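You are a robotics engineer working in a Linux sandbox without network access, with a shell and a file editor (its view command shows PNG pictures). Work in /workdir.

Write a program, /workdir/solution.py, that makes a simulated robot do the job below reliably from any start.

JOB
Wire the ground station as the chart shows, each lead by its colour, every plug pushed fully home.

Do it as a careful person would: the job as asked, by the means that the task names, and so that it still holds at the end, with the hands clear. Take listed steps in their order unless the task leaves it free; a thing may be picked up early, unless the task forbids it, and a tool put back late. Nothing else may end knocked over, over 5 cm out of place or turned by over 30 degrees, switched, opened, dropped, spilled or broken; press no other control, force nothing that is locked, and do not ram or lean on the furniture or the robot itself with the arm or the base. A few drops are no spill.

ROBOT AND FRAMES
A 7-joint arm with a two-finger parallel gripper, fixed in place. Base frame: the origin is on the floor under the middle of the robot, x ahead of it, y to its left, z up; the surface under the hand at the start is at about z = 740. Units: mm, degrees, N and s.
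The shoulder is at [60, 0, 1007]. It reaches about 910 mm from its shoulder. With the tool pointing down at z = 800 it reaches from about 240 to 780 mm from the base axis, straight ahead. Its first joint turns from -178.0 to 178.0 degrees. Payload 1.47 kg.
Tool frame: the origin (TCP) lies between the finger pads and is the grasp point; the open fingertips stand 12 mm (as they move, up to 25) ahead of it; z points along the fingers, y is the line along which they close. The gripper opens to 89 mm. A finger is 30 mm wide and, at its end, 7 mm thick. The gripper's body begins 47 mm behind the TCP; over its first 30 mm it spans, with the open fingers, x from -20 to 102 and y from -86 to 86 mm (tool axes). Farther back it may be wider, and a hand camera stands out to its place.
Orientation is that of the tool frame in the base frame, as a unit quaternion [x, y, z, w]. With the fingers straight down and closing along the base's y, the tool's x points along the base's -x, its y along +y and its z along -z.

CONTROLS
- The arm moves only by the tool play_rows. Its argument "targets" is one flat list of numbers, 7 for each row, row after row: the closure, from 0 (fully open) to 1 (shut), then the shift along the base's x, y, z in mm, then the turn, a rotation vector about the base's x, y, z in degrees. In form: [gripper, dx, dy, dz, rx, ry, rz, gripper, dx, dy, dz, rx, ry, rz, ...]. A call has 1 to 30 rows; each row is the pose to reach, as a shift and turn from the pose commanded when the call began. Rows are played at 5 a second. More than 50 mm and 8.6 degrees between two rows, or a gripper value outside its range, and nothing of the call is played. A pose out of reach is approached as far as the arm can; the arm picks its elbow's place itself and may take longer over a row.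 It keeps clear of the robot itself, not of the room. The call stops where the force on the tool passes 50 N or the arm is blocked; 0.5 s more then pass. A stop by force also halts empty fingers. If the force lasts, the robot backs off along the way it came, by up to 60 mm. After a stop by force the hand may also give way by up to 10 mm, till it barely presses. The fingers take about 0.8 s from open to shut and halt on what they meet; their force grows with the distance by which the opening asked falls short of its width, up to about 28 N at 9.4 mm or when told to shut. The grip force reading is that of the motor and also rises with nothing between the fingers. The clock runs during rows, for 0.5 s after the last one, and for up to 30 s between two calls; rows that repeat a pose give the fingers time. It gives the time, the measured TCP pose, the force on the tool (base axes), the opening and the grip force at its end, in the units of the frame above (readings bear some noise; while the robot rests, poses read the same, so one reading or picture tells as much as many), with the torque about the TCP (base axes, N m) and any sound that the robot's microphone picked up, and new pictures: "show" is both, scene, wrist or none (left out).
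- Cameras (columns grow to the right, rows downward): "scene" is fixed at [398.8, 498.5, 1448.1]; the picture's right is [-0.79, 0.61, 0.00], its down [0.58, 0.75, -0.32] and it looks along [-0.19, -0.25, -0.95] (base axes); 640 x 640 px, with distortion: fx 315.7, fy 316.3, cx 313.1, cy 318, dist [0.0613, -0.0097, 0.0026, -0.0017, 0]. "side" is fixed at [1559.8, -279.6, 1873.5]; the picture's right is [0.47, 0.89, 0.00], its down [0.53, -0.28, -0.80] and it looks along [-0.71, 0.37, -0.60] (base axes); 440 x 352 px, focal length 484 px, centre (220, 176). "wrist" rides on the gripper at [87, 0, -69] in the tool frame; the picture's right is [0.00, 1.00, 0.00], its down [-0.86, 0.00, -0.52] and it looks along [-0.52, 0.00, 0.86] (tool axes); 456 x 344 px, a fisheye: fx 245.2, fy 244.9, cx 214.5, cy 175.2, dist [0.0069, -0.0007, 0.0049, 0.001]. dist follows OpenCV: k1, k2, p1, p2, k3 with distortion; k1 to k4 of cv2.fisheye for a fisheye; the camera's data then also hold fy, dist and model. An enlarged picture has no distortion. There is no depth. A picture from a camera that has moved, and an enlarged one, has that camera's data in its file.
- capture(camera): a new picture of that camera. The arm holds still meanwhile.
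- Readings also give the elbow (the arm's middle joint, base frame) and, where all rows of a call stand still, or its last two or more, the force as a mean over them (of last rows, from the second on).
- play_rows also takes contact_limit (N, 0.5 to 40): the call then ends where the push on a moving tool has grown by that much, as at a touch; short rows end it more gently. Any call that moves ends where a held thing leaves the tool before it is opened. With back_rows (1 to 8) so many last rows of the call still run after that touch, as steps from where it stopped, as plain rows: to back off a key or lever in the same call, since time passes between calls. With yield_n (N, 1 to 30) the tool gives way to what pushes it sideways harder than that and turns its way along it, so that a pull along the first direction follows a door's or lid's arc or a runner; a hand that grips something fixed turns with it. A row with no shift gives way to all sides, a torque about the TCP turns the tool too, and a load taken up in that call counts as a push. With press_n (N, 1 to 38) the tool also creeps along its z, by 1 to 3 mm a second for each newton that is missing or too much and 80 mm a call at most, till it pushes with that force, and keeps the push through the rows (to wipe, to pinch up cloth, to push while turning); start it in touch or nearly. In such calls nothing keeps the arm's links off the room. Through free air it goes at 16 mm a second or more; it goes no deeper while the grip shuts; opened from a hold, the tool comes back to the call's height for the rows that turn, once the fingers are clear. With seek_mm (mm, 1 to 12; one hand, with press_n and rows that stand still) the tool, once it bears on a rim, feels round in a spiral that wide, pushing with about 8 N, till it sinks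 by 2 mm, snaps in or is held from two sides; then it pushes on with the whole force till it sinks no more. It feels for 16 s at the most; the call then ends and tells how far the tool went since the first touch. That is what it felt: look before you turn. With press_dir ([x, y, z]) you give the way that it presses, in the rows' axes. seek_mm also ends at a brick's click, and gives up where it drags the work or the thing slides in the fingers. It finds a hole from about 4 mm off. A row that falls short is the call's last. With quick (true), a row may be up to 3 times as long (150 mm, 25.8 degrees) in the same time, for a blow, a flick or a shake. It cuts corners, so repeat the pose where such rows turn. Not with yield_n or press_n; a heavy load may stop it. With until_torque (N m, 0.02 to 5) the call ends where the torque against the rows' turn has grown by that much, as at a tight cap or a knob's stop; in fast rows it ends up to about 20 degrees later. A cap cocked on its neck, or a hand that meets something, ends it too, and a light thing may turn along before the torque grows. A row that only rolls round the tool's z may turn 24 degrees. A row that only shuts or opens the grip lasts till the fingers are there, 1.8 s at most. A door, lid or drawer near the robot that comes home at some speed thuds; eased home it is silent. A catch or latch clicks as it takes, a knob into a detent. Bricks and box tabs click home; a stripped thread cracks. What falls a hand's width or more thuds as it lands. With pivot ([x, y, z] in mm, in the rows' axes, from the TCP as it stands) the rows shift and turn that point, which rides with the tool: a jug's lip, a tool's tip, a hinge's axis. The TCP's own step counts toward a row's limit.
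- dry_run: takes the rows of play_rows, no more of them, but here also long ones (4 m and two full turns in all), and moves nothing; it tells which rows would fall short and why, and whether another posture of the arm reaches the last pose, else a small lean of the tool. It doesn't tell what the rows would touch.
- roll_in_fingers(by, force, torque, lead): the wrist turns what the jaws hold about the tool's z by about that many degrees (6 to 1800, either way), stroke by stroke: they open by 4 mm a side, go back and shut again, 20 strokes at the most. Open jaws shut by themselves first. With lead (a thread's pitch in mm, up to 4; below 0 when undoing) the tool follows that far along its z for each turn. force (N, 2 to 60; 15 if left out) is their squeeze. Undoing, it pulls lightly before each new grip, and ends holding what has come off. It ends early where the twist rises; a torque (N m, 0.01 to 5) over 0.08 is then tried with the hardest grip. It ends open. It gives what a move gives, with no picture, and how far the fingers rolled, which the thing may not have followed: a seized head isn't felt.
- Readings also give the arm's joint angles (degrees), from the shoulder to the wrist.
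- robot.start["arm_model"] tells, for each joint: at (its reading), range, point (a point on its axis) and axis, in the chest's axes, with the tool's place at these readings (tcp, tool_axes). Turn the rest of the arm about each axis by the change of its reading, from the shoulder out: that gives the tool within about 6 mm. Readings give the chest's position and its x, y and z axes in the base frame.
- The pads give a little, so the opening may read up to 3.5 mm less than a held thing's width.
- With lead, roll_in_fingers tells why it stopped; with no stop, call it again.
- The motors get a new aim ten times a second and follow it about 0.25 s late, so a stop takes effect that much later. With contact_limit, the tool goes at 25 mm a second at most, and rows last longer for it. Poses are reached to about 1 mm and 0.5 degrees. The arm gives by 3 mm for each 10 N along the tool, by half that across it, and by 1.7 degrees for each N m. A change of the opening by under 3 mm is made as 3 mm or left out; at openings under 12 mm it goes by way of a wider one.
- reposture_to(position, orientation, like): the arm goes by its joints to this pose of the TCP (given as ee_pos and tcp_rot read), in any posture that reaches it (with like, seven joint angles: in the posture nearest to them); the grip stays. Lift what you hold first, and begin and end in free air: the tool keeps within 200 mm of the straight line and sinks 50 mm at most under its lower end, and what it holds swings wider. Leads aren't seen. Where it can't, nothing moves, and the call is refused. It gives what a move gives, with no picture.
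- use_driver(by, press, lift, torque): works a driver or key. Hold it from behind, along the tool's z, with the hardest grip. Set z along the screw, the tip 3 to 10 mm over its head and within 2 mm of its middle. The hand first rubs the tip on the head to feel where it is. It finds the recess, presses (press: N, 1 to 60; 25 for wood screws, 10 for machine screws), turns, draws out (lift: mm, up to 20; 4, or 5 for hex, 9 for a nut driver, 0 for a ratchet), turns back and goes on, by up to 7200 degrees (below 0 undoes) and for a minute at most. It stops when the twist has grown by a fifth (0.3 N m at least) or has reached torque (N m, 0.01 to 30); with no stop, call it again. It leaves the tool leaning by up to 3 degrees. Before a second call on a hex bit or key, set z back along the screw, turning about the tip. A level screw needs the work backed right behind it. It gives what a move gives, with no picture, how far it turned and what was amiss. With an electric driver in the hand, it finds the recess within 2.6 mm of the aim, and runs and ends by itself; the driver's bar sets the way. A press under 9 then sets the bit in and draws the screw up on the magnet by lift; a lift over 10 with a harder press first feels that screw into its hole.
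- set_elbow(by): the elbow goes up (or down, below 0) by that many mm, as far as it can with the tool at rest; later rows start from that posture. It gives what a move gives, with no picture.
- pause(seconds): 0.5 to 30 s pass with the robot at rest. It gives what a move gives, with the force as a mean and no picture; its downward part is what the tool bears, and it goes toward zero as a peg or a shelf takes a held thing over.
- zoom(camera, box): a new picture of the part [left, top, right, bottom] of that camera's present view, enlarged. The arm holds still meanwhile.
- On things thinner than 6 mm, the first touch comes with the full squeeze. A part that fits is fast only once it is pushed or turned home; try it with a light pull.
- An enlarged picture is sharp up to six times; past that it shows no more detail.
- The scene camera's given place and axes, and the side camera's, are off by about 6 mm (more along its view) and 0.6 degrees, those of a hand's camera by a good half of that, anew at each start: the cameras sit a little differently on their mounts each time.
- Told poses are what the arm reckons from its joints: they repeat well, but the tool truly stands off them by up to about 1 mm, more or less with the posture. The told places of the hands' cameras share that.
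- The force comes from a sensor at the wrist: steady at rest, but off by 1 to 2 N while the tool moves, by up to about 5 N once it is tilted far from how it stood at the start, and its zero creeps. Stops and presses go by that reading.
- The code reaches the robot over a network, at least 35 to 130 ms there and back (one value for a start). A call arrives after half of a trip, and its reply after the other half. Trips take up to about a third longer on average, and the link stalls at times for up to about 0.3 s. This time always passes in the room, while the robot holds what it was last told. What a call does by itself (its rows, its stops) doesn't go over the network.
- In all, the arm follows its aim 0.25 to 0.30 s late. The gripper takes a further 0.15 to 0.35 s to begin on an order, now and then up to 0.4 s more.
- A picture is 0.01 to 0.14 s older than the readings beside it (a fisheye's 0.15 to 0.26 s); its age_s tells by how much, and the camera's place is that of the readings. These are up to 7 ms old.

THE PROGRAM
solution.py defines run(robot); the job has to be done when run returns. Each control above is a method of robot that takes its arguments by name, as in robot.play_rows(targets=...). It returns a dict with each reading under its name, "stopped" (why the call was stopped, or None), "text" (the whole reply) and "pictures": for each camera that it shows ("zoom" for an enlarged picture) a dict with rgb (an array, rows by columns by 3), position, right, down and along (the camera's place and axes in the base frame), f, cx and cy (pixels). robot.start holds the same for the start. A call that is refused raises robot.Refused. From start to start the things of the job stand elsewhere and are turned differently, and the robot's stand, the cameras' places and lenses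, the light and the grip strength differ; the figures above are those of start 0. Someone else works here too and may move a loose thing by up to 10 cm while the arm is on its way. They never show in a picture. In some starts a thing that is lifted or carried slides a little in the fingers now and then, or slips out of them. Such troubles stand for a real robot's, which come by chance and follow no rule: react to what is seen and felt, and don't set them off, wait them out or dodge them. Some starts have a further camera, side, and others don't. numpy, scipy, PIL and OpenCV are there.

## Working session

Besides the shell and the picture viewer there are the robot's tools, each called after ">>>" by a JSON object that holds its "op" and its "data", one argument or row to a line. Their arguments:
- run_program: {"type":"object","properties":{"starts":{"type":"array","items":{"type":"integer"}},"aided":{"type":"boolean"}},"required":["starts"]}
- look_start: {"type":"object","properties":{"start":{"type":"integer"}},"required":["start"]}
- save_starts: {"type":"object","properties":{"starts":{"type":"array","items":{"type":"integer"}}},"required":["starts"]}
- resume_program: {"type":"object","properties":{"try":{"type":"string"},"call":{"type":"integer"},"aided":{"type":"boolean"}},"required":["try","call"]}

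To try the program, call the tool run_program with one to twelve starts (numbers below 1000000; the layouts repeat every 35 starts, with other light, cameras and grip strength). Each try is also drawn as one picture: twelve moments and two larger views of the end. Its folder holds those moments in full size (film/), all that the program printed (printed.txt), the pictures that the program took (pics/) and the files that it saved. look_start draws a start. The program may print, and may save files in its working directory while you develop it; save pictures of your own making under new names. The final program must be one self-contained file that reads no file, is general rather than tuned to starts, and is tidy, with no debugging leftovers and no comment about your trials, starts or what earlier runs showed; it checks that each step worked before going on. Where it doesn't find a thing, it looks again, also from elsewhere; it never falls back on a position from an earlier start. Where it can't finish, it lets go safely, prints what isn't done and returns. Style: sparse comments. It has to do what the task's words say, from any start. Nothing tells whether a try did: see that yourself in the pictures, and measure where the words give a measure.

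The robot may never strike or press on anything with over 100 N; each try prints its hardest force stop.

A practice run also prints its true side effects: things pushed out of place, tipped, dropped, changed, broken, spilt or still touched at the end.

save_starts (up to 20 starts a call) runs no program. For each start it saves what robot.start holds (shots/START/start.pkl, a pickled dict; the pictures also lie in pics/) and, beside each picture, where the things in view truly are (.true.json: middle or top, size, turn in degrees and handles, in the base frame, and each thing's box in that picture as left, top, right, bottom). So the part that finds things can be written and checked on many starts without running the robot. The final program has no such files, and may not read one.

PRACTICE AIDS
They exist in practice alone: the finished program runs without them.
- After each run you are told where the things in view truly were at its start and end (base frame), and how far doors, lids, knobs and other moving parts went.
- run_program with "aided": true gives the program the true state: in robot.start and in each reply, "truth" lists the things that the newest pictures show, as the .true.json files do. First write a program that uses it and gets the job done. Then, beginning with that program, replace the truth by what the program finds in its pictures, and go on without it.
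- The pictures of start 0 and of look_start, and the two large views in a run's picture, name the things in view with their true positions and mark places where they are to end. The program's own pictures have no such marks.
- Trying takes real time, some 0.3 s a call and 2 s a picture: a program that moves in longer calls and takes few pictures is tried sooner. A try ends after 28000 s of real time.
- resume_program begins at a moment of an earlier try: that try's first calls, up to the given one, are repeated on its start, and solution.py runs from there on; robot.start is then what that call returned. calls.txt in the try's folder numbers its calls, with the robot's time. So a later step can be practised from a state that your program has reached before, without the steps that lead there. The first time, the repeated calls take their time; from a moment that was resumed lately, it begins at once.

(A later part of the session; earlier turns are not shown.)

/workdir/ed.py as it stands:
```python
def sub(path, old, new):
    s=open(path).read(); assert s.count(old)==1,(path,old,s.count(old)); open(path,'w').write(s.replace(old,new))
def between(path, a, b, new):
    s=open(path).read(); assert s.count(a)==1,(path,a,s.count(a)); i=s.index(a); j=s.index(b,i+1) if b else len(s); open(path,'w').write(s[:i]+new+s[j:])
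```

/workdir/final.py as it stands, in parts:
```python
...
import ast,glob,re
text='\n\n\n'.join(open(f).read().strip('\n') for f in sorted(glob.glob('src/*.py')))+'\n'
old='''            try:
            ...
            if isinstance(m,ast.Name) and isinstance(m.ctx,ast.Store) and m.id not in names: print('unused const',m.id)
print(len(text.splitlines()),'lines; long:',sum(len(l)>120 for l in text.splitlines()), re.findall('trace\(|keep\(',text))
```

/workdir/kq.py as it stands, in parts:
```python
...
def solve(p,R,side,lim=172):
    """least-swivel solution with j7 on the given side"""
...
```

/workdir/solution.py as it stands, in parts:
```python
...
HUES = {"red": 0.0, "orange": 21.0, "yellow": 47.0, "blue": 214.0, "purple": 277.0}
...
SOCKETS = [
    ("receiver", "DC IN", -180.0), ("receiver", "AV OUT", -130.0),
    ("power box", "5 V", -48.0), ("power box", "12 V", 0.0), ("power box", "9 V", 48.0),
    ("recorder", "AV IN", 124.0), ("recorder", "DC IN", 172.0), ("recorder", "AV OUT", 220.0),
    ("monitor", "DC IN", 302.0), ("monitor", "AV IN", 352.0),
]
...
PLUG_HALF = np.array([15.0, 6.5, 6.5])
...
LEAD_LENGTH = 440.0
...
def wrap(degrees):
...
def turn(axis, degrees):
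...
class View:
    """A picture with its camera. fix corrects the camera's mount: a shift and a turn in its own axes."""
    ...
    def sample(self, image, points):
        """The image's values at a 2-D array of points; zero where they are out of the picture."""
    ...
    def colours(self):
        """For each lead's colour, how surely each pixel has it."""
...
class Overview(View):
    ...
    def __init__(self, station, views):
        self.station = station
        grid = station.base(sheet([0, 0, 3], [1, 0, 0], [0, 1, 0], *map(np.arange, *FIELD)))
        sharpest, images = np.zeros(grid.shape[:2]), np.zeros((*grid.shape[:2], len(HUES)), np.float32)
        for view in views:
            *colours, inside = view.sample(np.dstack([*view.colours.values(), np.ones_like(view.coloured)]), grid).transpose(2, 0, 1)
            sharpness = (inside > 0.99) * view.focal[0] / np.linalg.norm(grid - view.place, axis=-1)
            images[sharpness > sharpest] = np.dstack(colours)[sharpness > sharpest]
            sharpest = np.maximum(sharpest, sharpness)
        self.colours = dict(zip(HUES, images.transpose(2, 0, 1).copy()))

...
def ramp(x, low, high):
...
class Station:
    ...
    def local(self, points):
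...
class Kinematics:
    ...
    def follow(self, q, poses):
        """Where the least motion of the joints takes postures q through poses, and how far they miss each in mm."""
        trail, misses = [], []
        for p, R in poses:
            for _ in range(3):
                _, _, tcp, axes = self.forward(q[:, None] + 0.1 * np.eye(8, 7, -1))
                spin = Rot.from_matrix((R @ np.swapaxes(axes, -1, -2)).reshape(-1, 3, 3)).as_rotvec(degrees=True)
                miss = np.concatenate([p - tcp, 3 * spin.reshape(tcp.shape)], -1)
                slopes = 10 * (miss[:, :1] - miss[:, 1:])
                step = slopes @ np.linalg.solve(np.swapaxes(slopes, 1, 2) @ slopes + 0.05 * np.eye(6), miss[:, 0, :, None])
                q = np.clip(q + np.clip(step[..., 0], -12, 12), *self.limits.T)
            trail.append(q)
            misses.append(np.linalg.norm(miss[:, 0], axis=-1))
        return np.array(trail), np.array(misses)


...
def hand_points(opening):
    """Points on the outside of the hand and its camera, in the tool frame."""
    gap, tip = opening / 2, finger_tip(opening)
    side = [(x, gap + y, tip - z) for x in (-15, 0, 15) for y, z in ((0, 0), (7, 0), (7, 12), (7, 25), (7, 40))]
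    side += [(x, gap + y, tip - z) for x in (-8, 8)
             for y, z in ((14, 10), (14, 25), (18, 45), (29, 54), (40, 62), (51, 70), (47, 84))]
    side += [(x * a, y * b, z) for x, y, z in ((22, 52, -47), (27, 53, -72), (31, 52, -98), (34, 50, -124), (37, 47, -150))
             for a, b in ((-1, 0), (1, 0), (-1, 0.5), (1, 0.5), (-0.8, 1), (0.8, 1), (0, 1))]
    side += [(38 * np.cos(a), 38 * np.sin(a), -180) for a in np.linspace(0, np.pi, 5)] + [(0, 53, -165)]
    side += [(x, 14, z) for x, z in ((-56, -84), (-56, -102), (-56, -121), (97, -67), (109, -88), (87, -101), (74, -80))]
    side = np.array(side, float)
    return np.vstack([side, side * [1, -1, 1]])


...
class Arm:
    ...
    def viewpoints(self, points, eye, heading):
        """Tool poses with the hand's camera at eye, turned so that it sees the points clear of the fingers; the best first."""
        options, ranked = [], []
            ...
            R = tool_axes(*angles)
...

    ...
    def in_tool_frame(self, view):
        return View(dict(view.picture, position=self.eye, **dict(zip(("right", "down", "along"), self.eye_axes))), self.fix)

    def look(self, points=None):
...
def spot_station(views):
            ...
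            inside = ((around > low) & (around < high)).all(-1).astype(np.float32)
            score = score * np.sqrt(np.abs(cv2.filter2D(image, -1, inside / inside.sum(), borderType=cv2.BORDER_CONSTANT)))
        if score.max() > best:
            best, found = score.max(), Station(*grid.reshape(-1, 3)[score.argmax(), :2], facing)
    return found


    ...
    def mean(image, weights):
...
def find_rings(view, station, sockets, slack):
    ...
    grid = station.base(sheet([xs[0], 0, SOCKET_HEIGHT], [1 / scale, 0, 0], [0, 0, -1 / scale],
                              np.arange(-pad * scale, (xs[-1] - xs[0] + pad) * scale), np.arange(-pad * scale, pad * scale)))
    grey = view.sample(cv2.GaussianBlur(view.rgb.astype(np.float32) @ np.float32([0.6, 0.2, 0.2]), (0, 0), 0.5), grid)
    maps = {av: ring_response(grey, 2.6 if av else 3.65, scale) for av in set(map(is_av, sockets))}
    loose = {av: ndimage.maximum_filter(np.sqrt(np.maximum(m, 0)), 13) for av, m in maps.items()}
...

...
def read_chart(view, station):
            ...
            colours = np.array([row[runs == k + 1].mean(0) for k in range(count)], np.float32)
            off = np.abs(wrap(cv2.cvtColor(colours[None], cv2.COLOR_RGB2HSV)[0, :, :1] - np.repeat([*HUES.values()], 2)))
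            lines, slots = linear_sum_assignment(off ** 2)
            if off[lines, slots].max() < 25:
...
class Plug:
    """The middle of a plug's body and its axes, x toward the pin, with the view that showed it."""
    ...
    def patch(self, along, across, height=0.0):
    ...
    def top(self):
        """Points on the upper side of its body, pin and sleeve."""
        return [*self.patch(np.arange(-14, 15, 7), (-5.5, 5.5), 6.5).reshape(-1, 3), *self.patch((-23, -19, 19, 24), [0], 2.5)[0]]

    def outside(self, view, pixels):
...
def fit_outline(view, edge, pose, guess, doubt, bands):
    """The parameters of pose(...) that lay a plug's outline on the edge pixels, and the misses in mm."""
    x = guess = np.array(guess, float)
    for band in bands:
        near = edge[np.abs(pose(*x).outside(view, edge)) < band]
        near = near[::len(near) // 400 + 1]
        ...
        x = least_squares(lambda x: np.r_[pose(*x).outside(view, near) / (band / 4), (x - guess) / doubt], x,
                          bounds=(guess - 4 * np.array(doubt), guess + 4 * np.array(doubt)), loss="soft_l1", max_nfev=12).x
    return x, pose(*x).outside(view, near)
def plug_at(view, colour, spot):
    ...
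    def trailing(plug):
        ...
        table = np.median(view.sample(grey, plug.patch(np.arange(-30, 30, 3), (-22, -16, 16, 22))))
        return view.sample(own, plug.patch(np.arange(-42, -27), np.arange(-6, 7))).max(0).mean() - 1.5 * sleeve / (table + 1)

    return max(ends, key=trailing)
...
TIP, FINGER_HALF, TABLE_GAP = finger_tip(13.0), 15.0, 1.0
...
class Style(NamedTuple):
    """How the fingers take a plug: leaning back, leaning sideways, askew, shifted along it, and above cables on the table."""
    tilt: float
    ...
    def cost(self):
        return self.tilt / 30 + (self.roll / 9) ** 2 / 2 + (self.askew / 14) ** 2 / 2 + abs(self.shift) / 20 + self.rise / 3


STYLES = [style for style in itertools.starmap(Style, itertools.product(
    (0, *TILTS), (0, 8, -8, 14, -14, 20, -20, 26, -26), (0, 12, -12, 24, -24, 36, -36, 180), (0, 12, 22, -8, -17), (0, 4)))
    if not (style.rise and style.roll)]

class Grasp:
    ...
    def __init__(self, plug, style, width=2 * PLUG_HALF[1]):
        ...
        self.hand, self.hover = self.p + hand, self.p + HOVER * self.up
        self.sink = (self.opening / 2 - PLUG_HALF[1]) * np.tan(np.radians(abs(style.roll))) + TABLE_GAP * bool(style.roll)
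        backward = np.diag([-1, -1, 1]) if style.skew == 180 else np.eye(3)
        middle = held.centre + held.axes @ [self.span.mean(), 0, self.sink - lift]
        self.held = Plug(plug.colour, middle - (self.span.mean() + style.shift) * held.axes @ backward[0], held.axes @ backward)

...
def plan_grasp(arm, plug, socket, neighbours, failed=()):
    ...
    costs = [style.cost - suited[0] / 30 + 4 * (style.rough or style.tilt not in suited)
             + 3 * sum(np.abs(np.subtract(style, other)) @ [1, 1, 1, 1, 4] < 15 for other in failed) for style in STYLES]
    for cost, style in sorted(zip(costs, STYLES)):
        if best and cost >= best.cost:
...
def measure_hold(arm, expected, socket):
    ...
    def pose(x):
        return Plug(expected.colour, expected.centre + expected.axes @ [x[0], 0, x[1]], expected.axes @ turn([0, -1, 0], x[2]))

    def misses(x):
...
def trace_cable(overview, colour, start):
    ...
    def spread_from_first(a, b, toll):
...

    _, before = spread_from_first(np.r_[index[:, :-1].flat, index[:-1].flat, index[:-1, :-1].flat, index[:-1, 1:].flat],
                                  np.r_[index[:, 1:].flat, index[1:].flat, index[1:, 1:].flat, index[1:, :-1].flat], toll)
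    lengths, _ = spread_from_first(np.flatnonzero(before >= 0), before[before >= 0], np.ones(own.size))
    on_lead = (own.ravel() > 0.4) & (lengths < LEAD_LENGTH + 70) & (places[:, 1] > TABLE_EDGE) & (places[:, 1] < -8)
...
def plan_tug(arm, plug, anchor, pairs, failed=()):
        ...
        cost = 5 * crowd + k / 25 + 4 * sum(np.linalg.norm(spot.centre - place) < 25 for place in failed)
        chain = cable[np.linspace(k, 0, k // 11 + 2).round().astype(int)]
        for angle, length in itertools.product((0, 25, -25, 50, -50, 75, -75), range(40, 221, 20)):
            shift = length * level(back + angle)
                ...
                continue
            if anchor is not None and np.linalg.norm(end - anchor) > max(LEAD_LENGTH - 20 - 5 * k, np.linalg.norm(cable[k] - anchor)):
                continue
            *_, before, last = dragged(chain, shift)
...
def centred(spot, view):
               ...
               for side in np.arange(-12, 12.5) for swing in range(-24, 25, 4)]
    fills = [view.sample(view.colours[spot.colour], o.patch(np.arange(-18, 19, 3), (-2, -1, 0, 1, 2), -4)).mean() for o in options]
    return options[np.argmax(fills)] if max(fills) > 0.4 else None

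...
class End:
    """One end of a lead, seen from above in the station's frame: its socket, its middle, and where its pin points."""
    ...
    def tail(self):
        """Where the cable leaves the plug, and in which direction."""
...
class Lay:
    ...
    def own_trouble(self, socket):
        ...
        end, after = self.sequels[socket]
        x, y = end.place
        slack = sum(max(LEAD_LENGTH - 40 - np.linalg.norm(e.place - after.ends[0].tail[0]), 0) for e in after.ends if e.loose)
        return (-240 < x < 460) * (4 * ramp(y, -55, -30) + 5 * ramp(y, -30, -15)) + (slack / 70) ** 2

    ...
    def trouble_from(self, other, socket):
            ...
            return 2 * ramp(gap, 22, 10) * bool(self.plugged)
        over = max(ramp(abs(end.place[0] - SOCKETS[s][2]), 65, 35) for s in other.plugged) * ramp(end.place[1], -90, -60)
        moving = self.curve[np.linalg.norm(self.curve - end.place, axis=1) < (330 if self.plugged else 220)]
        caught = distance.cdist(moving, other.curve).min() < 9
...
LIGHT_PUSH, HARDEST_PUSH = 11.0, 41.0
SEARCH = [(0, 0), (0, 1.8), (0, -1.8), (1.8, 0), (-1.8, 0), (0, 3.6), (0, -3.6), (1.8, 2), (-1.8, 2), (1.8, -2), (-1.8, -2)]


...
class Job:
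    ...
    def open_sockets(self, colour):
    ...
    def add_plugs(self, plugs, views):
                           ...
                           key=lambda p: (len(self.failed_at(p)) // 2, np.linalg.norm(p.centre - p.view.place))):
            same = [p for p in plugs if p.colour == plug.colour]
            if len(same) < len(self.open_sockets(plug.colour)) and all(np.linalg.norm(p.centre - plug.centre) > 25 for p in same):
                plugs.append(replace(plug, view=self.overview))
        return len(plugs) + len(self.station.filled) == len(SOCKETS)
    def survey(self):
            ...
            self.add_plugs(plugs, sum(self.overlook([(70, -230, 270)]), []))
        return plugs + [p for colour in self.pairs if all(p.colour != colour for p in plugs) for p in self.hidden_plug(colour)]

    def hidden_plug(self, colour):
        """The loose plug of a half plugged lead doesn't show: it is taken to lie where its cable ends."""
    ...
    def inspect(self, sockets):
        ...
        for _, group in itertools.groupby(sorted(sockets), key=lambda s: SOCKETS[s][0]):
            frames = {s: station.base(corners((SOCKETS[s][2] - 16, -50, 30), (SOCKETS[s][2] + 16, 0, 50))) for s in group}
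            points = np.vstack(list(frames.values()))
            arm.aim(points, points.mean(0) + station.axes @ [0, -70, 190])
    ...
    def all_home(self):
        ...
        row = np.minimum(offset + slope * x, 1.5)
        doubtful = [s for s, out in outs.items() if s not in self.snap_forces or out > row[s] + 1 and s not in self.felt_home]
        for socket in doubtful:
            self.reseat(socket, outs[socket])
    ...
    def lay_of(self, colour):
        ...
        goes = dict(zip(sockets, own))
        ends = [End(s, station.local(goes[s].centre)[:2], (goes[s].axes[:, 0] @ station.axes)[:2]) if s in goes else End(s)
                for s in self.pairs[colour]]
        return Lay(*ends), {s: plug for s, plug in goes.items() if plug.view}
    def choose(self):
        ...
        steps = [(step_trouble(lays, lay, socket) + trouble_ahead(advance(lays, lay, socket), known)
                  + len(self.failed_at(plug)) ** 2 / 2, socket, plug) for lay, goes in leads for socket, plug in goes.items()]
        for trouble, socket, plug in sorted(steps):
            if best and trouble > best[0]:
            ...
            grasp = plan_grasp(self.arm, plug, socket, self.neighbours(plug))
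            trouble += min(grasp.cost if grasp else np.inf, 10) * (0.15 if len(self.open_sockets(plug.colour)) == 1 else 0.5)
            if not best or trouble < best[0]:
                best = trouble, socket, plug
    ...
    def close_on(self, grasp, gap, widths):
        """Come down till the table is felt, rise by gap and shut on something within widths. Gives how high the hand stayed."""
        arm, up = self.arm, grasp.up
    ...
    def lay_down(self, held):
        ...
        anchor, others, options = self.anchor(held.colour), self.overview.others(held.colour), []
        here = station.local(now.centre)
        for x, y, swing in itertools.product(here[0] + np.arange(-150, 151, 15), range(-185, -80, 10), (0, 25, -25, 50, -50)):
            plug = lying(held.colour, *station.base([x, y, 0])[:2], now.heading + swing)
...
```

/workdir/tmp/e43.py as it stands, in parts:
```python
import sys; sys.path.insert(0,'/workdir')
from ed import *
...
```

```bash
cd /workdir && cat > tmp/e44.py <<'E'
import sys,glob; sys.path.insert(0,'/workdir')
from ed import *
def rep(old,new):
    fs=[f for f in glob.glob('src/*.py') if old in open(f).read()]
    assert len(fs)==1,(old,fs); sub(fs[0],old,new)
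rep('''            *colours, inside = view.sample(np.dstack([*view.colours.values(), np.ones_like(view.coloured)]), grid).transpose(2, 0, 1)
''','''            layers = np.dstack([*view.colours.values(), np.ones_like(view.coloured)])
            *colours, inside = view.sample(layers, grid).transpose(2, 0, 1)
''')
rep('''                step = slopes @ np.linalg.solve(np.swapaxes(slopes, 1, 2) @ slopes + 0.05 * np.eye(6), miss[:, 0, :, None])
''','''                damped = np.swapaxes(slopes, 1, 2) @ slopes + 0.05 * np.eye(6)
                step = slopes @ np.linalg.solve(damped, miss[:, 0, :, None])
''')
rep('''    side += [(x * a, y * b, z) for x, y, z in ((22''','''    side += [(x * a, y * b, z)
             for x, y, z in ((22''')
rep('''    side += [(x, 14, z) for x, z in ((-56''','''    side += [(x, 14, z)
             for x, z in ((-56''')
rep('"""Tool poses with the hand\'s camera at eye, turned so that it sees the points clear of the fingers; the best first."""','"""Tool poses from which the hand\'s camera, at eye, sees the points clear of the fingers; the best first."""')
rep('''        return View(dict(view.picture, position=self.eye, **dict(zip(("right", "down", "along"), self.eye_axes))), self.fix)
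''','''        right, down, along = self.eye_axes
        return View(dict(view.picture, position=self.eye, right=right, down=down, along=along), self.fix)
''')
rep('''            score = score * np.sqrt(np.abs(cv2.filter2D(image, -1, inside / inside.sum(), borderType=cv2.BORDER_CONSTANT)))
''','''            share = cv2.filter2D(image, -1, inside / inside.sum(), borderType=cv2.BORDER_CONSTANT)
            score = score * np.sqrt(np.abs(share))
''')
rep('''                              np.arange(-pad * scale, (xs[-1] - xs[0] + pad) * scale), np.arange(-pad * scale, pad * scale)))
''','''                              np.arange(-pad * scale, (xs[-1] - xs[0] + pad) * scale),
                              np.arange(-pad * scale, pad * scale)))
''')
rep('''            off = np.abs(wrap(cv2.cvtColor(colours[None], cv2.COLOR_RGB2HSV)[0, :, :1] - np.repeat([*HUES.values()], 2)))
''','''            hues = cv2.cvtColor(colours[None], cv2.COLOR_RGB2HSV)[0, :, :1]
            off = np.abs(wrap(hues - np.repeat([*HUES.values()], 2)))
''')
rep('''        return [*self.patch(np.arange(-14, 15, 7), (-5.5, 5.5), 6.5).reshape(-1, 3), *self.patch((-23, -19, 19, 24), [0], 2.5)[0]]
''','''        body = self.patch(np.arange(-14, 15, 7), (-5.5, 5.5), 6.5).reshape(-1, 3)
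        return [*body, *self.patch((-23, -19, 19, 24), [0], 2.5)[0]]
''')
rep('''    x = guess = np.array(guess, float)
''','''    x = guess = np.array(guess, float)
    bounds = guess - 4 * np.array(doubt), guess + 4 * np.array(doubt)
''')
rep('''bounds=(guess - 4 * np.array(doubt), guess + 4 * np.array(doubt)), loss''','bounds=bounds, loss')
rep('''        return view.sample(own, plug.patch(np.arange(-42, -27), np.arange(-6, 7))).max(0).mean() - 1.5 * sleeve / (table + 1)
''','''        cable = view.sample(own, plug.patch(np.arange(-42, -27), np.arange(-6, 7))).max(0).mean()
        return cable - 1.5 * sleeve / (table + 1)
''')
rep('"""How the fingers take a plug: leaning back, leaning sideways, askew, shifted along it, and above cables on the table."""','"""How the fingers take a plug: leaning back or sideways, askew, shifted along it, raised above cables."""')
rep('''        return self.tilt / 30 + (self.roll / 9) ** 2 / 2 + (self.askew / 14) ** 2 / 2 + abs(self.shift) / 20 + self.rise / 3
''','''        return (self.tilt / 30 + (self.roll / 9) ** 2 / 2 + (self.askew / 14) ** 2 / 2
                + abs(self.shift) / 20 + self.rise / 3)
''')
rep('''(0, 12, -12, 24, -24, 36, -36, 180), (0, 12, 22, -8, -17), (0, 4)))
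    if not''','''(0, 12, -12, 24, -24, 36, -36, 180),
    (0, 12, 22, -8, -17), (0, 4))) if not''')
rep('''        self.sink = (self.opening / 2 - PLUG_HALF[1]) * np.tan(np.radians(abs(style.roll))) + TABLE_GAP * bool(style.roll)
        backward = np.diag([-1, -1, 1]) if style.skew == 180 else np.eye(3)
''','''        stroke = self.opening / 2 - PLUG_HALF[1]
        self.sink = stroke * np.tan(np.radians(abs(style.roll))) + TABLE_GAP * bool(style.roll)
        axes = held.axes * ([-1, -1, 1] if style.skew == 180 else 1)
''')
rep('''middle - (self.span.mean() + style.shift) * held.axes @ backward[0], held.axes @ backward)''','''middle - (self.span.mean() + style.shift) * axes[:, 0], axes)''')
rep(''' < 15 for other in failed) for style in STYLES]''',''' < 15 for other in failed)
             for style in STYLES]''')
rep('''        return Plug(expected.colour, expected.centre + expected.axes @ [x[0], 0, x[1]], expected.axes @ turn([0, -1, 0], x[2]))
''','''        return replace(expected, centre=expected.centre + expected.axes @ [x[0], 0, x[1]],
                       axes=expected.axes @ turn([0, -1, 0], x[2]))
''')
rep('''    _, before = spread_from_first(np.r_[index[:, :-1].flat, index[:-1].flat, index[:-1, :-1].flat, index[:-1, 1:].flat],
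                                  np.r_[index[:, 1:].flat, index[1:].flat, index[1:, 1:].flat, index[1:, :-1].flat], toll)
''','''    cells = np.r_[index[:, :-1].flat, index[:-1].flat, index[:-1, :-1].flat, index[:-1, 1:].flat]
    neighbours = np.r_[index[:, 1:].flat, index[1:].flat, index[1:, 1:].flat, index[1:, :-1].flat]
    _, before = spread_from_first(cells, neighbours, toll)
''')
rep('''            if anchor is not None and np.linalg.norm(end - anchor) > max(LEAD_LENGTH - 20 - 5 * k, np.linalg.norm(cable[k] - anchor)):
''','''            if anchor is not None and np.linalg.norm(end - anchor) > max(tether, np.linalg.norm(cable[k] - anchor)):
''')
rep('''        chain = cable[np.linspace(k, 0, k // 11 + 2).round().astype(int)]
''','''        chain, tether = cable[np.linspace(k, 0, k // 11 + 2).round().astype(int)], LEAD_LENGTH - 20 - 5 * k
''')
rep('''(-2, -1, 0, 1, 2), -4)).mean() for o in options]''','''(-2, -1, 0, 1, 2), -4)).mean()
             for o in options]''')
rep('''after.ends[0].tail[0]), 0) for e in after.ends if e.loose)''','''after.ends[0].tail[0]), 0)
                    for e in after.ends if e.loose)''')
rep('''        over = max(ramp(abs(end.place[0] - SOCKETS[s][2]), 65, 35) for s in other.plugged) * ramp(end.place[1], -90, -60)
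''','''        x, y = end.place
        over = max(ramp(abs(x - SOCKETS[s][2]), 65, 35) for s in other.plugged) * ramp(y, -90, -60)
''')
rep('''(0, 3.6), (0, -3.6), (1.8, 2)''','''(0, 3.6), (0, -3.6),
          (1.8, 2)''')
rep('''            same = [p for p in plugs if p.colour == plug.colour]
            if len(same) < len(self.open_sockets(plug.colour)) and all(np.linalg.norm(p.centre - plug.centre) > 25 for p in same):
''','''            gaps = [np.linalg.norm(p.centre - plug.centre) for p in plugs if p.colour == plug.colour]
            if len(gaps) < len(self.open_sockets(plug.colour)) and all(gap > 25 for gap in gaps):
''')
rep('''        return plugs + [p for colour in self.pairs if all(p.colour != colour for p in plugs) for p in self.hidden_plug(colour)]
''','''        unseen = [colour for colour in self.pairs if all(p.colour != colour for p in plugs)]
        return plugs + [plug for colour in unseen for plug in self.hidden_plug(colour)]
''')
rep('''(SOCKETS[s][2] + 16, 0, 50))) for s in group}''','''(SOCKETS[s][2] + 16, 0, 50)))
                      for s in group}''')
rep('''for s, out in outs.items() if s not in self.snap_forces or''','''for s, out in outs.items()
                    if s not in self.snap_forces or''')
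rep('''station.axes)[:2]) if s in goes else End(s)
                for s''','''station.axes)[:2])
                if s in goes else End(s) for s''')
rep('''socket, plug) for lay, goes in leads for socket''','''socket, plug)
                 for lay, goes in leads for socket''')
rep('''            trouble += min(grasp.cost if grasp else np.inf, 10) * (0.15 if len(self.open_sockets(plug.colour)) == 1 else 0.5)
''','''            weight = 0.15 if len(self.open_sockets(plug.colour)) == 1 else 0.5
            trouble += weight * min(grasp.cost if grasp else np.inf, 10)
''')
rep('"""Come down till the table is felt, rise by gap and shut on something within widths. Gives how high the hand stayed."""','"""Feel for the table, rise by gap and shut on something within widths. Gives how high the hand stayed."""')
rep('''        here = station.local(now.centre)
        for x, y, swing in itertools.product(here[0] + np.arange(-150, 151, 15), range''','''        xs = station.local(now.centre)[0] + np.arange(-150, 151, 15)
        for x, y, swing in itertools.product(xs, range''')
E
python3 tmp/e44.py && sed -i "s/re.findall('trace/re.findall(r'trace/" final.py && python3 final.py; awk 'length>120{print FILENAME": "FNR": "length": "$0}' solution.py; python3 - <<'E'
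import re
t=open('/workdir/solution.py').read()
print(len(re.findall(r'\n\n\n\n',t)), [l for l in t.splitlines() if '#' in l])
E
sed -n '/^def carry_ways/,$p' solution.py | sed -n '/def to_go/,$p'
```

```text
1804 lines; long: 0 []
0 ['# Sockets in the order in which the chart draws them: device, label, place along the front.', 'YIELD, TURN_YIELD = 0.35, 8.0  # mm for each N, degrees for each N m', '        # Where a plug snapped home tells how deep the sockets truly lie.']
    def to_go(self, socket, held):
        """How far the held plug stands from home."""
        arm, station = self.arm, self.station
        return (station.socket(socket) - arm.p - arm.R @ held.centre) @ station.inward - PLUG_HALF[0]

    def creep(self, socket, entered):
        """A short push. The hand yields sideways, and turns with a pin that has entered, so that it doesn't jam."""
        arm, inward, mouth = self.arm, self.station.inward, self.station.socket(socket)
        across = np.eye(3) - np.outer(inward, inward)
        spin = Rot.from_rotvec(entered * TURN_YIELD * across @ arm.twist(mouth), degrees=True).as_matrix()
        swing = (spin - np.eye(3)) @ (arm.p - mouth)
        arm.nudge((3 if entered else 2) * inward + YIELD * across @ arm.load + swing, spin @ arm.R)

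    def press(self, socket, held, most, entered):
        """Push till the plug snaps in, then firmly against its stop. Tells whether the pin is in its hole.

        The push stays light till the pin gives way or is well past the socket's face.
        """
        arm, inward, hardest, touch = self.arm, self.station.inward, 0.0, -np.inf
        for _ in range(25):
            left, hardest = self.to_go(socket, held), max(hardest, np.linalg.norm(arm.load))
            touch = max(touch, left) if arm.load @ inward < -2 else touch
            entered = entered or arm.snapped or left < max(touch - 0.7, pin_length(socket) - 4.5)
            if arm.snapped or left < -4.5 or hardest > (most if entered else LIGHT_PUSH):
                break
            self.creep(socket, entered)
        if arm.snapped:
            self.snap_forces[socket] = hardest
            for _ in range(6):
                if -arm.load @ inward < np.clip(hardest + 5, 18, 29) and self.to_go(socket, held) > left - 2.5:
                    self.creep(socket, True)
        arm.relax()
        return entered

    def push_home(self, socket, held):
        """Feel for the socket's hole and push the held plug in. Tells whether it snapped home."""
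        arm, station = self.arm, self.station
        seat, R = seat_pose(station, socket, held)
        pin, droop = pin_length(socket), 1.5 * held.axes[2, 0] ** 2
        arm.tare()
        arm.line(*before_socket(station, socket, held)[1], step=10, rest=0, contact_limit=6)
        for right, up in SEARCH:
            start = seat + station.axes @ [right, -pin - 4.5, up + droop]
            if not arm.settle(start, R, step=5, rest=3):
                break
            arm.tare()
            arm.line(start + 9.5 * station.inward, R, step=1.5, rest=0, contact_limit=4)
            entered = self.press(socket, held, HARDEST_PUSH, False)
            if entered or arm.opening < PLUG_HALF[1]:
                break
        left = self.to_go(socket, held)
        if not arm.snapped:
            self.draw_out(pin + 10 - left)
            return False
        # Where a plug snapped home tells how deep the sockets truly lie.
        station.origin -= np.clip(left, -1, 2.5) / (1 + len(self.snap_forces)) * station.inward
        return True

    def draw_out(self, length):
        arm = self.arm
        arm.settle(arm.p - length * self.station.inward, step=2.5)
        arm.line(arm.p + self.station.axes @ [0, -20, 30], contact_limit=6)

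    def reseat(self, socket, out):
        """Take hold of a plug in its socket and push it home. One that never snaps in is drawn out for a new try."""
        arm, station = self.arm, self.station
        held = nominal_hold(self.colours[socket], suited_tilts(station, socket)[0])
        seat, R = seat_pose(station, socket, held)
        grip = seat - max(out, 0) * station.inward
        arm.grip(READY_OPENING + 2)
        arm.travel(grip + station.axes @ [0, -25, 60], R)
        arm.line(grip + station.axes @ [0, -7, 22], R, contact_limit=5)
        if not arm.line(grip, R, step=4, rest=3, contact_limit=5):
            raise Trouble(f"the plug in {socket_name(socket)} can't be taken")
        arm.tare()
        arm.grip(0, rest=6)
        self.press(socket, held, min(self.snap_forces.get(socket, 20) + 12, HARDEST_PUSH), True)
        left = self.to_go(socket, held)
        if not arm.snapped and (socket not in self.snap_forces or left > 3.5):
            station.filled.discard(socket)
            self.snap_forces.pop(socket, None)
            self.draw_out(pin_length(socket) + 10 - left)
            return self.lay_down(held)
        self.felt_home.add(socket)
        self.withdraw(8)

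    def connect(self, socket, grasp):
        """Take a plug and plug it in, or at least lay it where that can be done."""
        arm, station, onward = self.arm, self.station, []
        if not grasp.style.rough and fits(station, socket, grasp.held, 1.5):
            last = before_socket(station, socket, grasp.held)
            onward = next(carry_ways(station, grasp.held, (grasp.hover, grasp.R), last[0], None), []) + last
        self.hover(grasp, onward)
        expected = self.take(self.refine(grasp))
        held = onward and measure_hold(arm, expected, socket)
        if held and fits(station, socket, held, 1.5) and self.carry(held, *before_socket(station, socket, held)):
            held = measure_hold(arm, expected, socket)
            if held and fits(station, socket, held, 1.5) and self.push_home(socket, held):
                station.filled.add(socket)
                return self.withdraw(8)
        if arm.opening < 3:
            raise Trouble(f"the {grasp.plug.colour} plug slipped out")
        self.lay_down(held or expected)

    def work_on(self, socket, sighted):
        """One try at a plug: by its body where that promises well, else by its cable."""
        failed = self.failed_at(sighted)
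        self.felt_home.clear()
        self.attempts.append(Attempt(sighted.colour, sighted.centre))
        plug = self.study(sighted)
        if not plug and not failed:
            raise Trouble(f"the {sighted.colour} plug is no longer there")
        styles, spots = [a.style for a in failed if a.style], [a.spot for a in failed if a.spot is not None]
        grasp = plug and plan_grasp(self.arm, plug, socket, self.neighbours(sighted), styles)
        cost = grasp.cost + 2 * len(styles) + 8 * snared(self.station, self.pairs, plug, 0) if grasp else np.inf
        if cost > 4.5:
            tug = plan_tug(self.arm, sighted, self.anchor(sighted.colour), self.pairs, spots)
            if tug and 3 + 0.45 * tug[0].cost + 0.7 * len(spots) < cost:
                self.attempts[-1] = self.attempts[-1]._replace(spot=tug[0].plug.centre)
                return self.tug(*tug)
        if not grasp:
            raise Trouble(f"the {sighted.colour} plug is out of reach")
        self.attempts[-1] = self.attempts[-1]._replace(style=grasp.style)
        self.connect(socket, grasp)

    def wire(self):
        """Tells whether all plugs were seen to be home."""
        for _ in range(45):
            with suppress(Trouble, self.arm.robot.Refused):
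                self.clear_hand()
                if len(self.station.filled) < len(SOCKETS):
                    self.plugs = self.survey()
                    socket, plug = self.choose()
                    self.work_on(socket, plug)
                elif self.all_home():
                    return True
        return False

    def clear_hand(self):
        """Put down what the fingers hold, and get the hand well above the leads."""
        arm = self.arm
        if arm.closure == 1 and arm.opening > 1:
            self.let_go()
        elif arm.p[2] < TABLE + 200:
            arm.closure = min(arm.closure, 1 - READY_OPENING / FULL_OPENING)
            self.rise()


def run(robot):
    arm = Arm(robot)
    try:
        arm.grip(READY_OPENING)
        station = measure_station(arm, locate_station(arm))
        job = Job(arm, station, study_chart(arm, station))
    except (Trouble, robot.Refused) as trouble:
        print(f"Nothing is wired: {trouble}.")
        return
    if job.wire():
        print("All leads are plugged in as the chart shows.")
    else:
        missing = [f"{job.colours[s]} plug in {socket_name(s)}" for s in sorted(set(job.colours) - station.filled)]
        print("Not done:", ", ".join(missing) or "the last check of the plugs")
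    with suppress(Trouble, robot.Refused):
        job.clear_hand()
```

```bash
cd /workdir && python3 final.py && wc -l solution.py && md5sum solution.py && python3 -c "import ast;ast.parse(open('solution.py').read())" && ls runs | tail -3
```

```text
1804 lines; long: 0 []
1804 solution.py
7c2df709db6f03b5f53dc3ea2119321e  solution.py
032_start42
032_start43
032_start69
```

>>> {"op": "run_program", "data": {
  "starts": [106,109,113,117,124,131]
}}

```text
start 106: the program ran to its end; ended at 1006 s after 664 calls; force stops 0; side effects: none; picture: runs/033_start106/film.png
truly, at the start (base frame, mm): red lead middle [242.0, -314.0, 743.0]; red plug middle [255.0, -72.0, 746.0], turned -3.0 degrees; red plug middle [228.0, -556.0, 746.0], turned 177.0 degrees; yellow lead middle [296.0, -388.0, 744.0]; yellow plug middle [320.0, -145.0, 746.0], turned -11.0 degrees; yellow plug middle [297.0, -632.0, 746.0], turned -179.0 degrees; blue lead middle [285.0, -217.0, 743.0]; blue plug middle [264.0, 25.0, 746.0], turned 4.0 degrees; blue plug middle [306.0, -459.0, 746.0], turned -175.0 degrees; orange lead middle [361.0, -432.0, 743.0]; orange plug middle [377.0, -189.0, 746.0], turned -4.0 degrees; orange plug middle [344.0, -674.0, 746.0], turned 176.0 degrees; purple lead middle [392.0, -258.0, 743.0]; purple plug middle [381.0, -13.0, 746.0], turned 3.0 degrees; purple plug middle [402.0, -503.0, 746.0], turned -178.0 degrees
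truly, at the end (base frame, mm): red lead middle [303.0, -172.0, 757.0]; red plug middle [425.0, -80.0, 780.0], turned -90.0 degrees; red plug middle [425.0, -260.0, 779.0], turned -90.0 degrees; yellow lead middle [311.0, -258.0, 758.0]; yellow plug middle [427.0, -130.0, 780.0], turned -90.0 degrees; yellow plug middle [426.0, -384.0, 780.0], turned -90.0 degrees; blue lead middle [308.0, -314.0, 757.0]; blue plug middle [425.0, -212.0, 779.0], turned -90.0 degrees; blue plug middle [425.0, -432.0, 780.0], turned -90.0 degrees; orange lead middle [320.0, -454.0, 757.0]; orange plug middle [425.0, -308.0, 780.0], turned -90.0 degrees; orange plug middle [425.0, -562.0, 780.0], turned -89.0 degrees; purple lead middle [307.0, -514.0, 757.0]; purple plug middle [427.0, -480.0, 779.0], turned -90.0 degrees; purple plug middle [427.0, -612.0, 780.0], turned -90.0 degrees
All leads are plugged in as the chart shows.

start 109: the program ran to its end; ended at 1106 s after 690 calls; force stops 0; side effects: none; picture: runs/033_start109/film.png
truly, at the start (base frame, mm): red lead middle [240.0, -141.0, 743.0]; red plug middle [239.0, 102.0, 746.0], turned 0.0 degrees; red plug middle [241.0, -383.0, 746.0], turned -180.0 degrees; yellow lead middle [280.0, -283.0, 743.0]; yellow plug middle [283.0, -38.0, 746.0], turned -1.0 degrees; yellow plug middle [276.0, -528.0, 746.0], turned 179.0 degrees; blue lead middle [368.0, -54.0, 743.0]; blue plug middle [413.0, 184.0, 746.0], turned -13.0 degrees; blue plug middle [311.0, -290.0, 746.0], turned 167.0 degrees; orange lead middle [397.0, -271.0, 743.0]; orange plug middle [409.0, -29.0, 746.0], turned -3.0 degrees; orange plug middle [385.0, -514.0, 746.0], turned 177.0 degrees; purple lead middle [338.0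, -127.0, 744.0]; purple plug middle [293.0, 108.0, 746.0], turned -4.0 degrees; purple plug middle [370.0, -361.0, 746.0], turned 166.0 degrees
truly, at the end (base frame, mm): red lead middle [321.0, -65.0, 758.0]; red plug middle [425.0, 70.0, 780.0], turned -89.0 degrees; red plug middle [425.0, -110.0, 780.0], turned -89.0 degrees; yellow lead middle [312.0, -112.0, 758.0]; yellow plug middle [427.0, 20.0, 779.0], turned -90.0 degrees; yellow plug middle [427.0, -234.0, 780.0], turned -90.0 degrees; blue lead middle [319.0, -145.0, 757.0]; blue plug middle [425.0, -62.0, 780.0], turned -91.0 degrees; blue plug middle [425.0, -282.0, 780.0], turned -91.0 degrees; orange lead middle [322.0, -263.0, 757.0]; orange plug middle [425.0, -158.0, 780.0], turned -91.0 degrees; orange plug middle [425.0, -412.0, 780.0], turned -90.0 degrees; purple lead middle [311.0, -395.0, 755.0]; purple plug middle [427.0, -330.0, 780.0], turned -90.0 degrees; purple plug middle [427.0, -462.0, 780.0], turned -90.0 degrees
All leads are plugged in as the chart shows.

start 113: the program ran to its end; ended at 1245 s after 817 calls; force stops 0; side effects: none; picture: runs/033_start113/film.png
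truly, at the start (base frame, mm): red lead middle [239.0, 303.0, 743.0]; red plug middle [-3.0, 318.0, 746.0], turned 86.0 degrees; red plug middle [482.0, 292.0, 746.0], turned -93.0 degrees; yellow lead middle [392.0, 308.0, 743.0]; yellow plug middle [147.0, 318.0, 746.0], turned 87.0 degrees; yellow plug middle [636.0, 298.0, 746.0], turned -92.0 degrees; blue lead middle [342.0, 438.0, 743.0]; blue plug middle [99.0, 451.0, 746.0], turned 87.0 degrees; blue plug middle [584.0, 425.0, 746.0], turned -93.0 degrees; orange lead middle [324.0, 365.0, 743.0]; orange plug middle [83.0, 389.0, 747.0], turned 81.0 degrees; orange plug middle [565.0, 366.0, 746.0], turned -92.0 degrees; purple lead middle [234.0, 388.0, 743.0]; purple plug middle [-8.0, 360.0, 746.0], turned 92.0 degrees; purple plug middle [478.0, 398.0, 746.0], turned -88.0 degrees
truly, at the end (base frame, mm): red lead middle [118.0, 353.0, 759.0]; red plug middle [30.0, 475.0, 780.0], turned 0.0 degrees; red plug middle [210.0, 475.0, 780.0], turned 1.0 degrees; yellow lead middle [244.0, 382.0, 765.0]; yellow plug middle [80.0, 477.0, 780.0], turned 1.0 degrees; yellow plug middle [334.0, 477.0, 780.0], turned 0.0 degrees; blue lead middle [314.0, 390.0, 763.0]; blue plug middle [162.0, 475.0, 780.0], turned 1.0 degrees; blue plug middle [382.0, 475.0, 780.0], turned 0.0 degrees; orange lead middle [440.0, 407.0, 763.0]; orange plug middle [259.0, 474.0, 780.0], turned 2.0 degrees; orange plug middle [512.0, 475.0, 780.0], turned 0.0 degrees; purple lead middle [459.0, 365.0, 760.0]; purple plug middle [430.0, 477.0, 780.0], turned -1.0 degrees; purple plug middle [562.0, 477.0, 780.0], turned 0.0 degrees
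All leads are plugged in as the chart shows.

start 117: the program ran to its end; ended at 879 s after 575 calls; force stops 0; side effects: none; picture: runs/033_start117/film.png
truly, at the start (base frame, mm): red lead middle [237.0, -238.0, 743.0]; red plug middle [246.0, 4.0, 746.0], turned -2.0 degrees; red plug middle [229.0, -481.0, 746.0], turned 178.0 degrees; yellow lead middle [263.0, -443.0, 743.0]; yellow plug middle [256.0, -200.0, 746.0], turned 9.0 degrees; yellow plug middle [247.0, -688.0, 746.0], turned 176.0 degrees; blue lead middle [290.0, -338.0, 743.0]; blue plug middle [281.0, -95.0, 746.0], turned 2.0 degrees; blue plug middle [299.0, -580.0, 746.0], turned -178.0 degrees; orange lead middle [349.0, -425.0, 743.0]; orange plug middle [387.0, -185.0, 746.0], turned -9.0 degrees; orange plug middle [312.0, -665.0, 746.0], turned 171.0 degrees; purple lead middle [394.0, -297.0, 743.0]; purple plug middle [404.0, -52.0, 746.0], turned -2.0 degrees; purple plug middle [385.0, -542.0, 746.0], turned 178.0 degrees
truly, at the end (base frame, mm): red lead middle [303.0, -168.0, 758.0]; red plug middle [425.0, -80.0, 780.0], turned -90.0 degrees; red plug middle [425.0, -260.0, 780.0], turned -89.0 degrees; yellow lead middle [321.0, -279.0, 758.0]; yellow plug middle [427.0, -130.0, 780.0], turned -90.0 degrees; yellow plug middle [427.0, -384.0, 780.0], turned -89.0 degrees; blue lead middle [307.0, -324.0, 759.0]; blue plug middle [425.0, -212.0, 780.0], turned -89.0 degrees; blue plug middle [425.0, -432.0, 780.0], turned -90.0 degrees; orange lead middle [318.0, -445.0, 757.0]; orange plug middle [425.0, -308.0, 780.0], turned -90.0 degrees; orange plug middle [425.0, -562.0, 780.0], turned -90.0 degrees; purple lead middle [327.0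, -494.0, 761.0]; purple plug middle [427.0, -480.0, 780.0], turned -91.0 degrees; purple plug middle [427.0, -612.0, 780.0], turned -90.0 degrees
All leads are plugged in as the chart shows.

start 124: the program ran to its end; ended at 965 s after 628 calls; force stops 0; side effects: none; picture: runs/033_start124/film.png
truly, at the start (base frame, mm): red lead middle [239.0, -217.0, 743.0]; red plug middle [235.0, 26.0, 746.0], turned 1.0 degrees; red plug middle [243.0, -460.0, 746.0], turned -179.0 degrees; yellow lead middle [266.0, -335.0, 743.0]; yellow plug middle [257.0, -90.0, 746.0], turned 3.0 degrees; yellow plug middle [266.0, -580.0, 746.0], turned 179.0 degrees; blue lead middle [275.0, -92.0, 743.0]; blue plug middle [244.0, 149.0, 746.0], turned 7.0 degrees; blue plug middle [306.0, -333.0, 746.0], turned -173.0 degrees; orange lead middle [374.0, -289.0, 743.0]; orange plug middle [406.0, -48.0, 746.0], turned -7.0 degrees; orange plug middle [342.0, -530.0, 746.0], turned 172.0 degrees; purple lead middle [351.0, -86.0, 743.0]; purple plug middle [318.0, 157.0, 746.0], turned 8.0 degrees; purple plug middle [384.0, -329.0, 747.0], turned -172.0 degrees
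truly, at the end (base frame, mm): red lead middle [303.0, -67.0, 759.0]; red plug middle [425.0, 20.0, 780.0], turned -90.0 degrees; red plug middle [425.0, -160.0, 780.0], turned -90.0 degrees; yellow lead middle [321.0, -178.0, 758.0]; yellow plug middle [427.0, -30.0, 780.0], turned -90.0 degrees; yellow plug middle [427.0, -284.0, 780.0], turned -90.0 degrees; blue lead middle [308.0, -223.0, 756.0]; blue plug middle [425.0, -112.0, 780.0], turned -90.0 degrees; blue plug middle [425.0, -332.0, 780.0], turned -90.0 degrees; orange lead middle [318.0, -340.0, 756.0]; orange plug middle [425.0, -208.0, 780.0], turned -91.0 degrees; orange plug middle [425.0, -462.0, 780.0], turned -90.0 degrees; purple lead middle [302.0, -433.0, 758.0]; purple plug middle [427.0, -380.0, 780.0], turned -90.0 degrees; purple plug middle [427.0, -512.0, 780.0], turned -90.0 degrees
All leads are plugged in as the chart shows.

start 131: the program ran to its end; ended at 895 s after 572 calls; force stops 0; side effects: none; picture: runs/033_start131/film.png
truly, at the start (base frame, mm): red lead middle [258.0, -232.0, 743.0]; red plug middle [289.0, 8.0, 746.0], turned -8.0 degrees; red plug middle [240.0, -474.0, 746.0], turned 174.0 degrees; yellow lead middle [279.0, -408.0, 743.0]; yellow plug middle [279.0, -163.0, 746.0], turned 0.0 degrees; yellow plug middle [280.0, -653.0, 746.0], turned -180.0 degrees; blue lead middle [337.0, -223.0, 743.0]; blue plug middle [359.0, 19.0, 746.0], turned -5.0 degrees; blue plug middle [314.0, -464.0, 746.0], turned 175.0 degrees; orange lead middle [370.0, -472.0, 743.0]; orange plug middle [384.0, -231.0, 746.0], turned -12.0 degrees; orange plug middle [388.0, -713.0, 746.0], turned -174.0 degrees; purple lead middle [397.0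, -223.0, 743.0]; purple plug middle [405.0, 22.0, 746.0], turned -2.0 degrees; purple plug middle [390.0, -468.0, 746.0], turned 178.0 degrees
truly, at the end (base frame, mm): red lead middle [316.0, -207.0, 760.0]; red plug middle [424.0, -80.0, 780.0], turned -89.0 degrees; red plug middle [425.0, -260.0, 780.0], turned -89.0 degrees; yellow lead middle [313.0, -266.0, 758.0]; yellow plug middle [427.0, -130.0, 780.0], turned -90.0 degrees; yellow plug middle [427.0, -384.0, 780.0], turned -90.0 degrees; blue lead middle [315.0, -296.0, 758.0]; blue plug middle [425.0, -212.0, 780.0], turned -89.0 degrees; blue plug middle [425.0, -432.0, 780.0], turned -90.0 degrees; orange lead middle [316.0, -446.0, 757.0]; orange plug middle [425.0, -308.0, 780.0], turned -89.0 degrees; orange plug middle [425.0, -562.0, 780.0], turned -91.0 degrees; purple lead middle [342.0, -484.0, 760.0]; purple plug middle [427.0, -480.0, 780.0], turned -90.0 degrees; purple plug middle [427.0, -612.0, 780.0], turned -90.0 degrees
All leads are plugged in as the chart shows.
```

```bash
cd /workdir && ls runs/033_start113 runs/033_start113/film | head -50; cat runs/033_start113/printed.txt; tail -5 runs/033_start113/calls.txt; ls runs/033_start113/pics | tail -8
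```

```text
runs/033_start113:
calls.txt
film
film.png
pics
printed.txt
solution.py

runs/033_start113/film:
00_0s.png
01_44s.png
02_87s.png
03_139s.png
04_201s.png
05_296s.png
06_412s.png
07_579s.png
08_752s.png
09_929s.png
10_1087s.png
11_1245s.png
All leads are plugged in as the chart shows.
812 1237.7 s reposture_to
813 1238.7 s pause
814 1238.8 s zoom
815 1238.9 s zoom
816 1245.0 s play_rows
869_zoom.json
869_zoom.png
870_zoom.json
870_zoom.png
873_zoom.json
873_zoom.png
874_zoom.json
874_zoom.png
```

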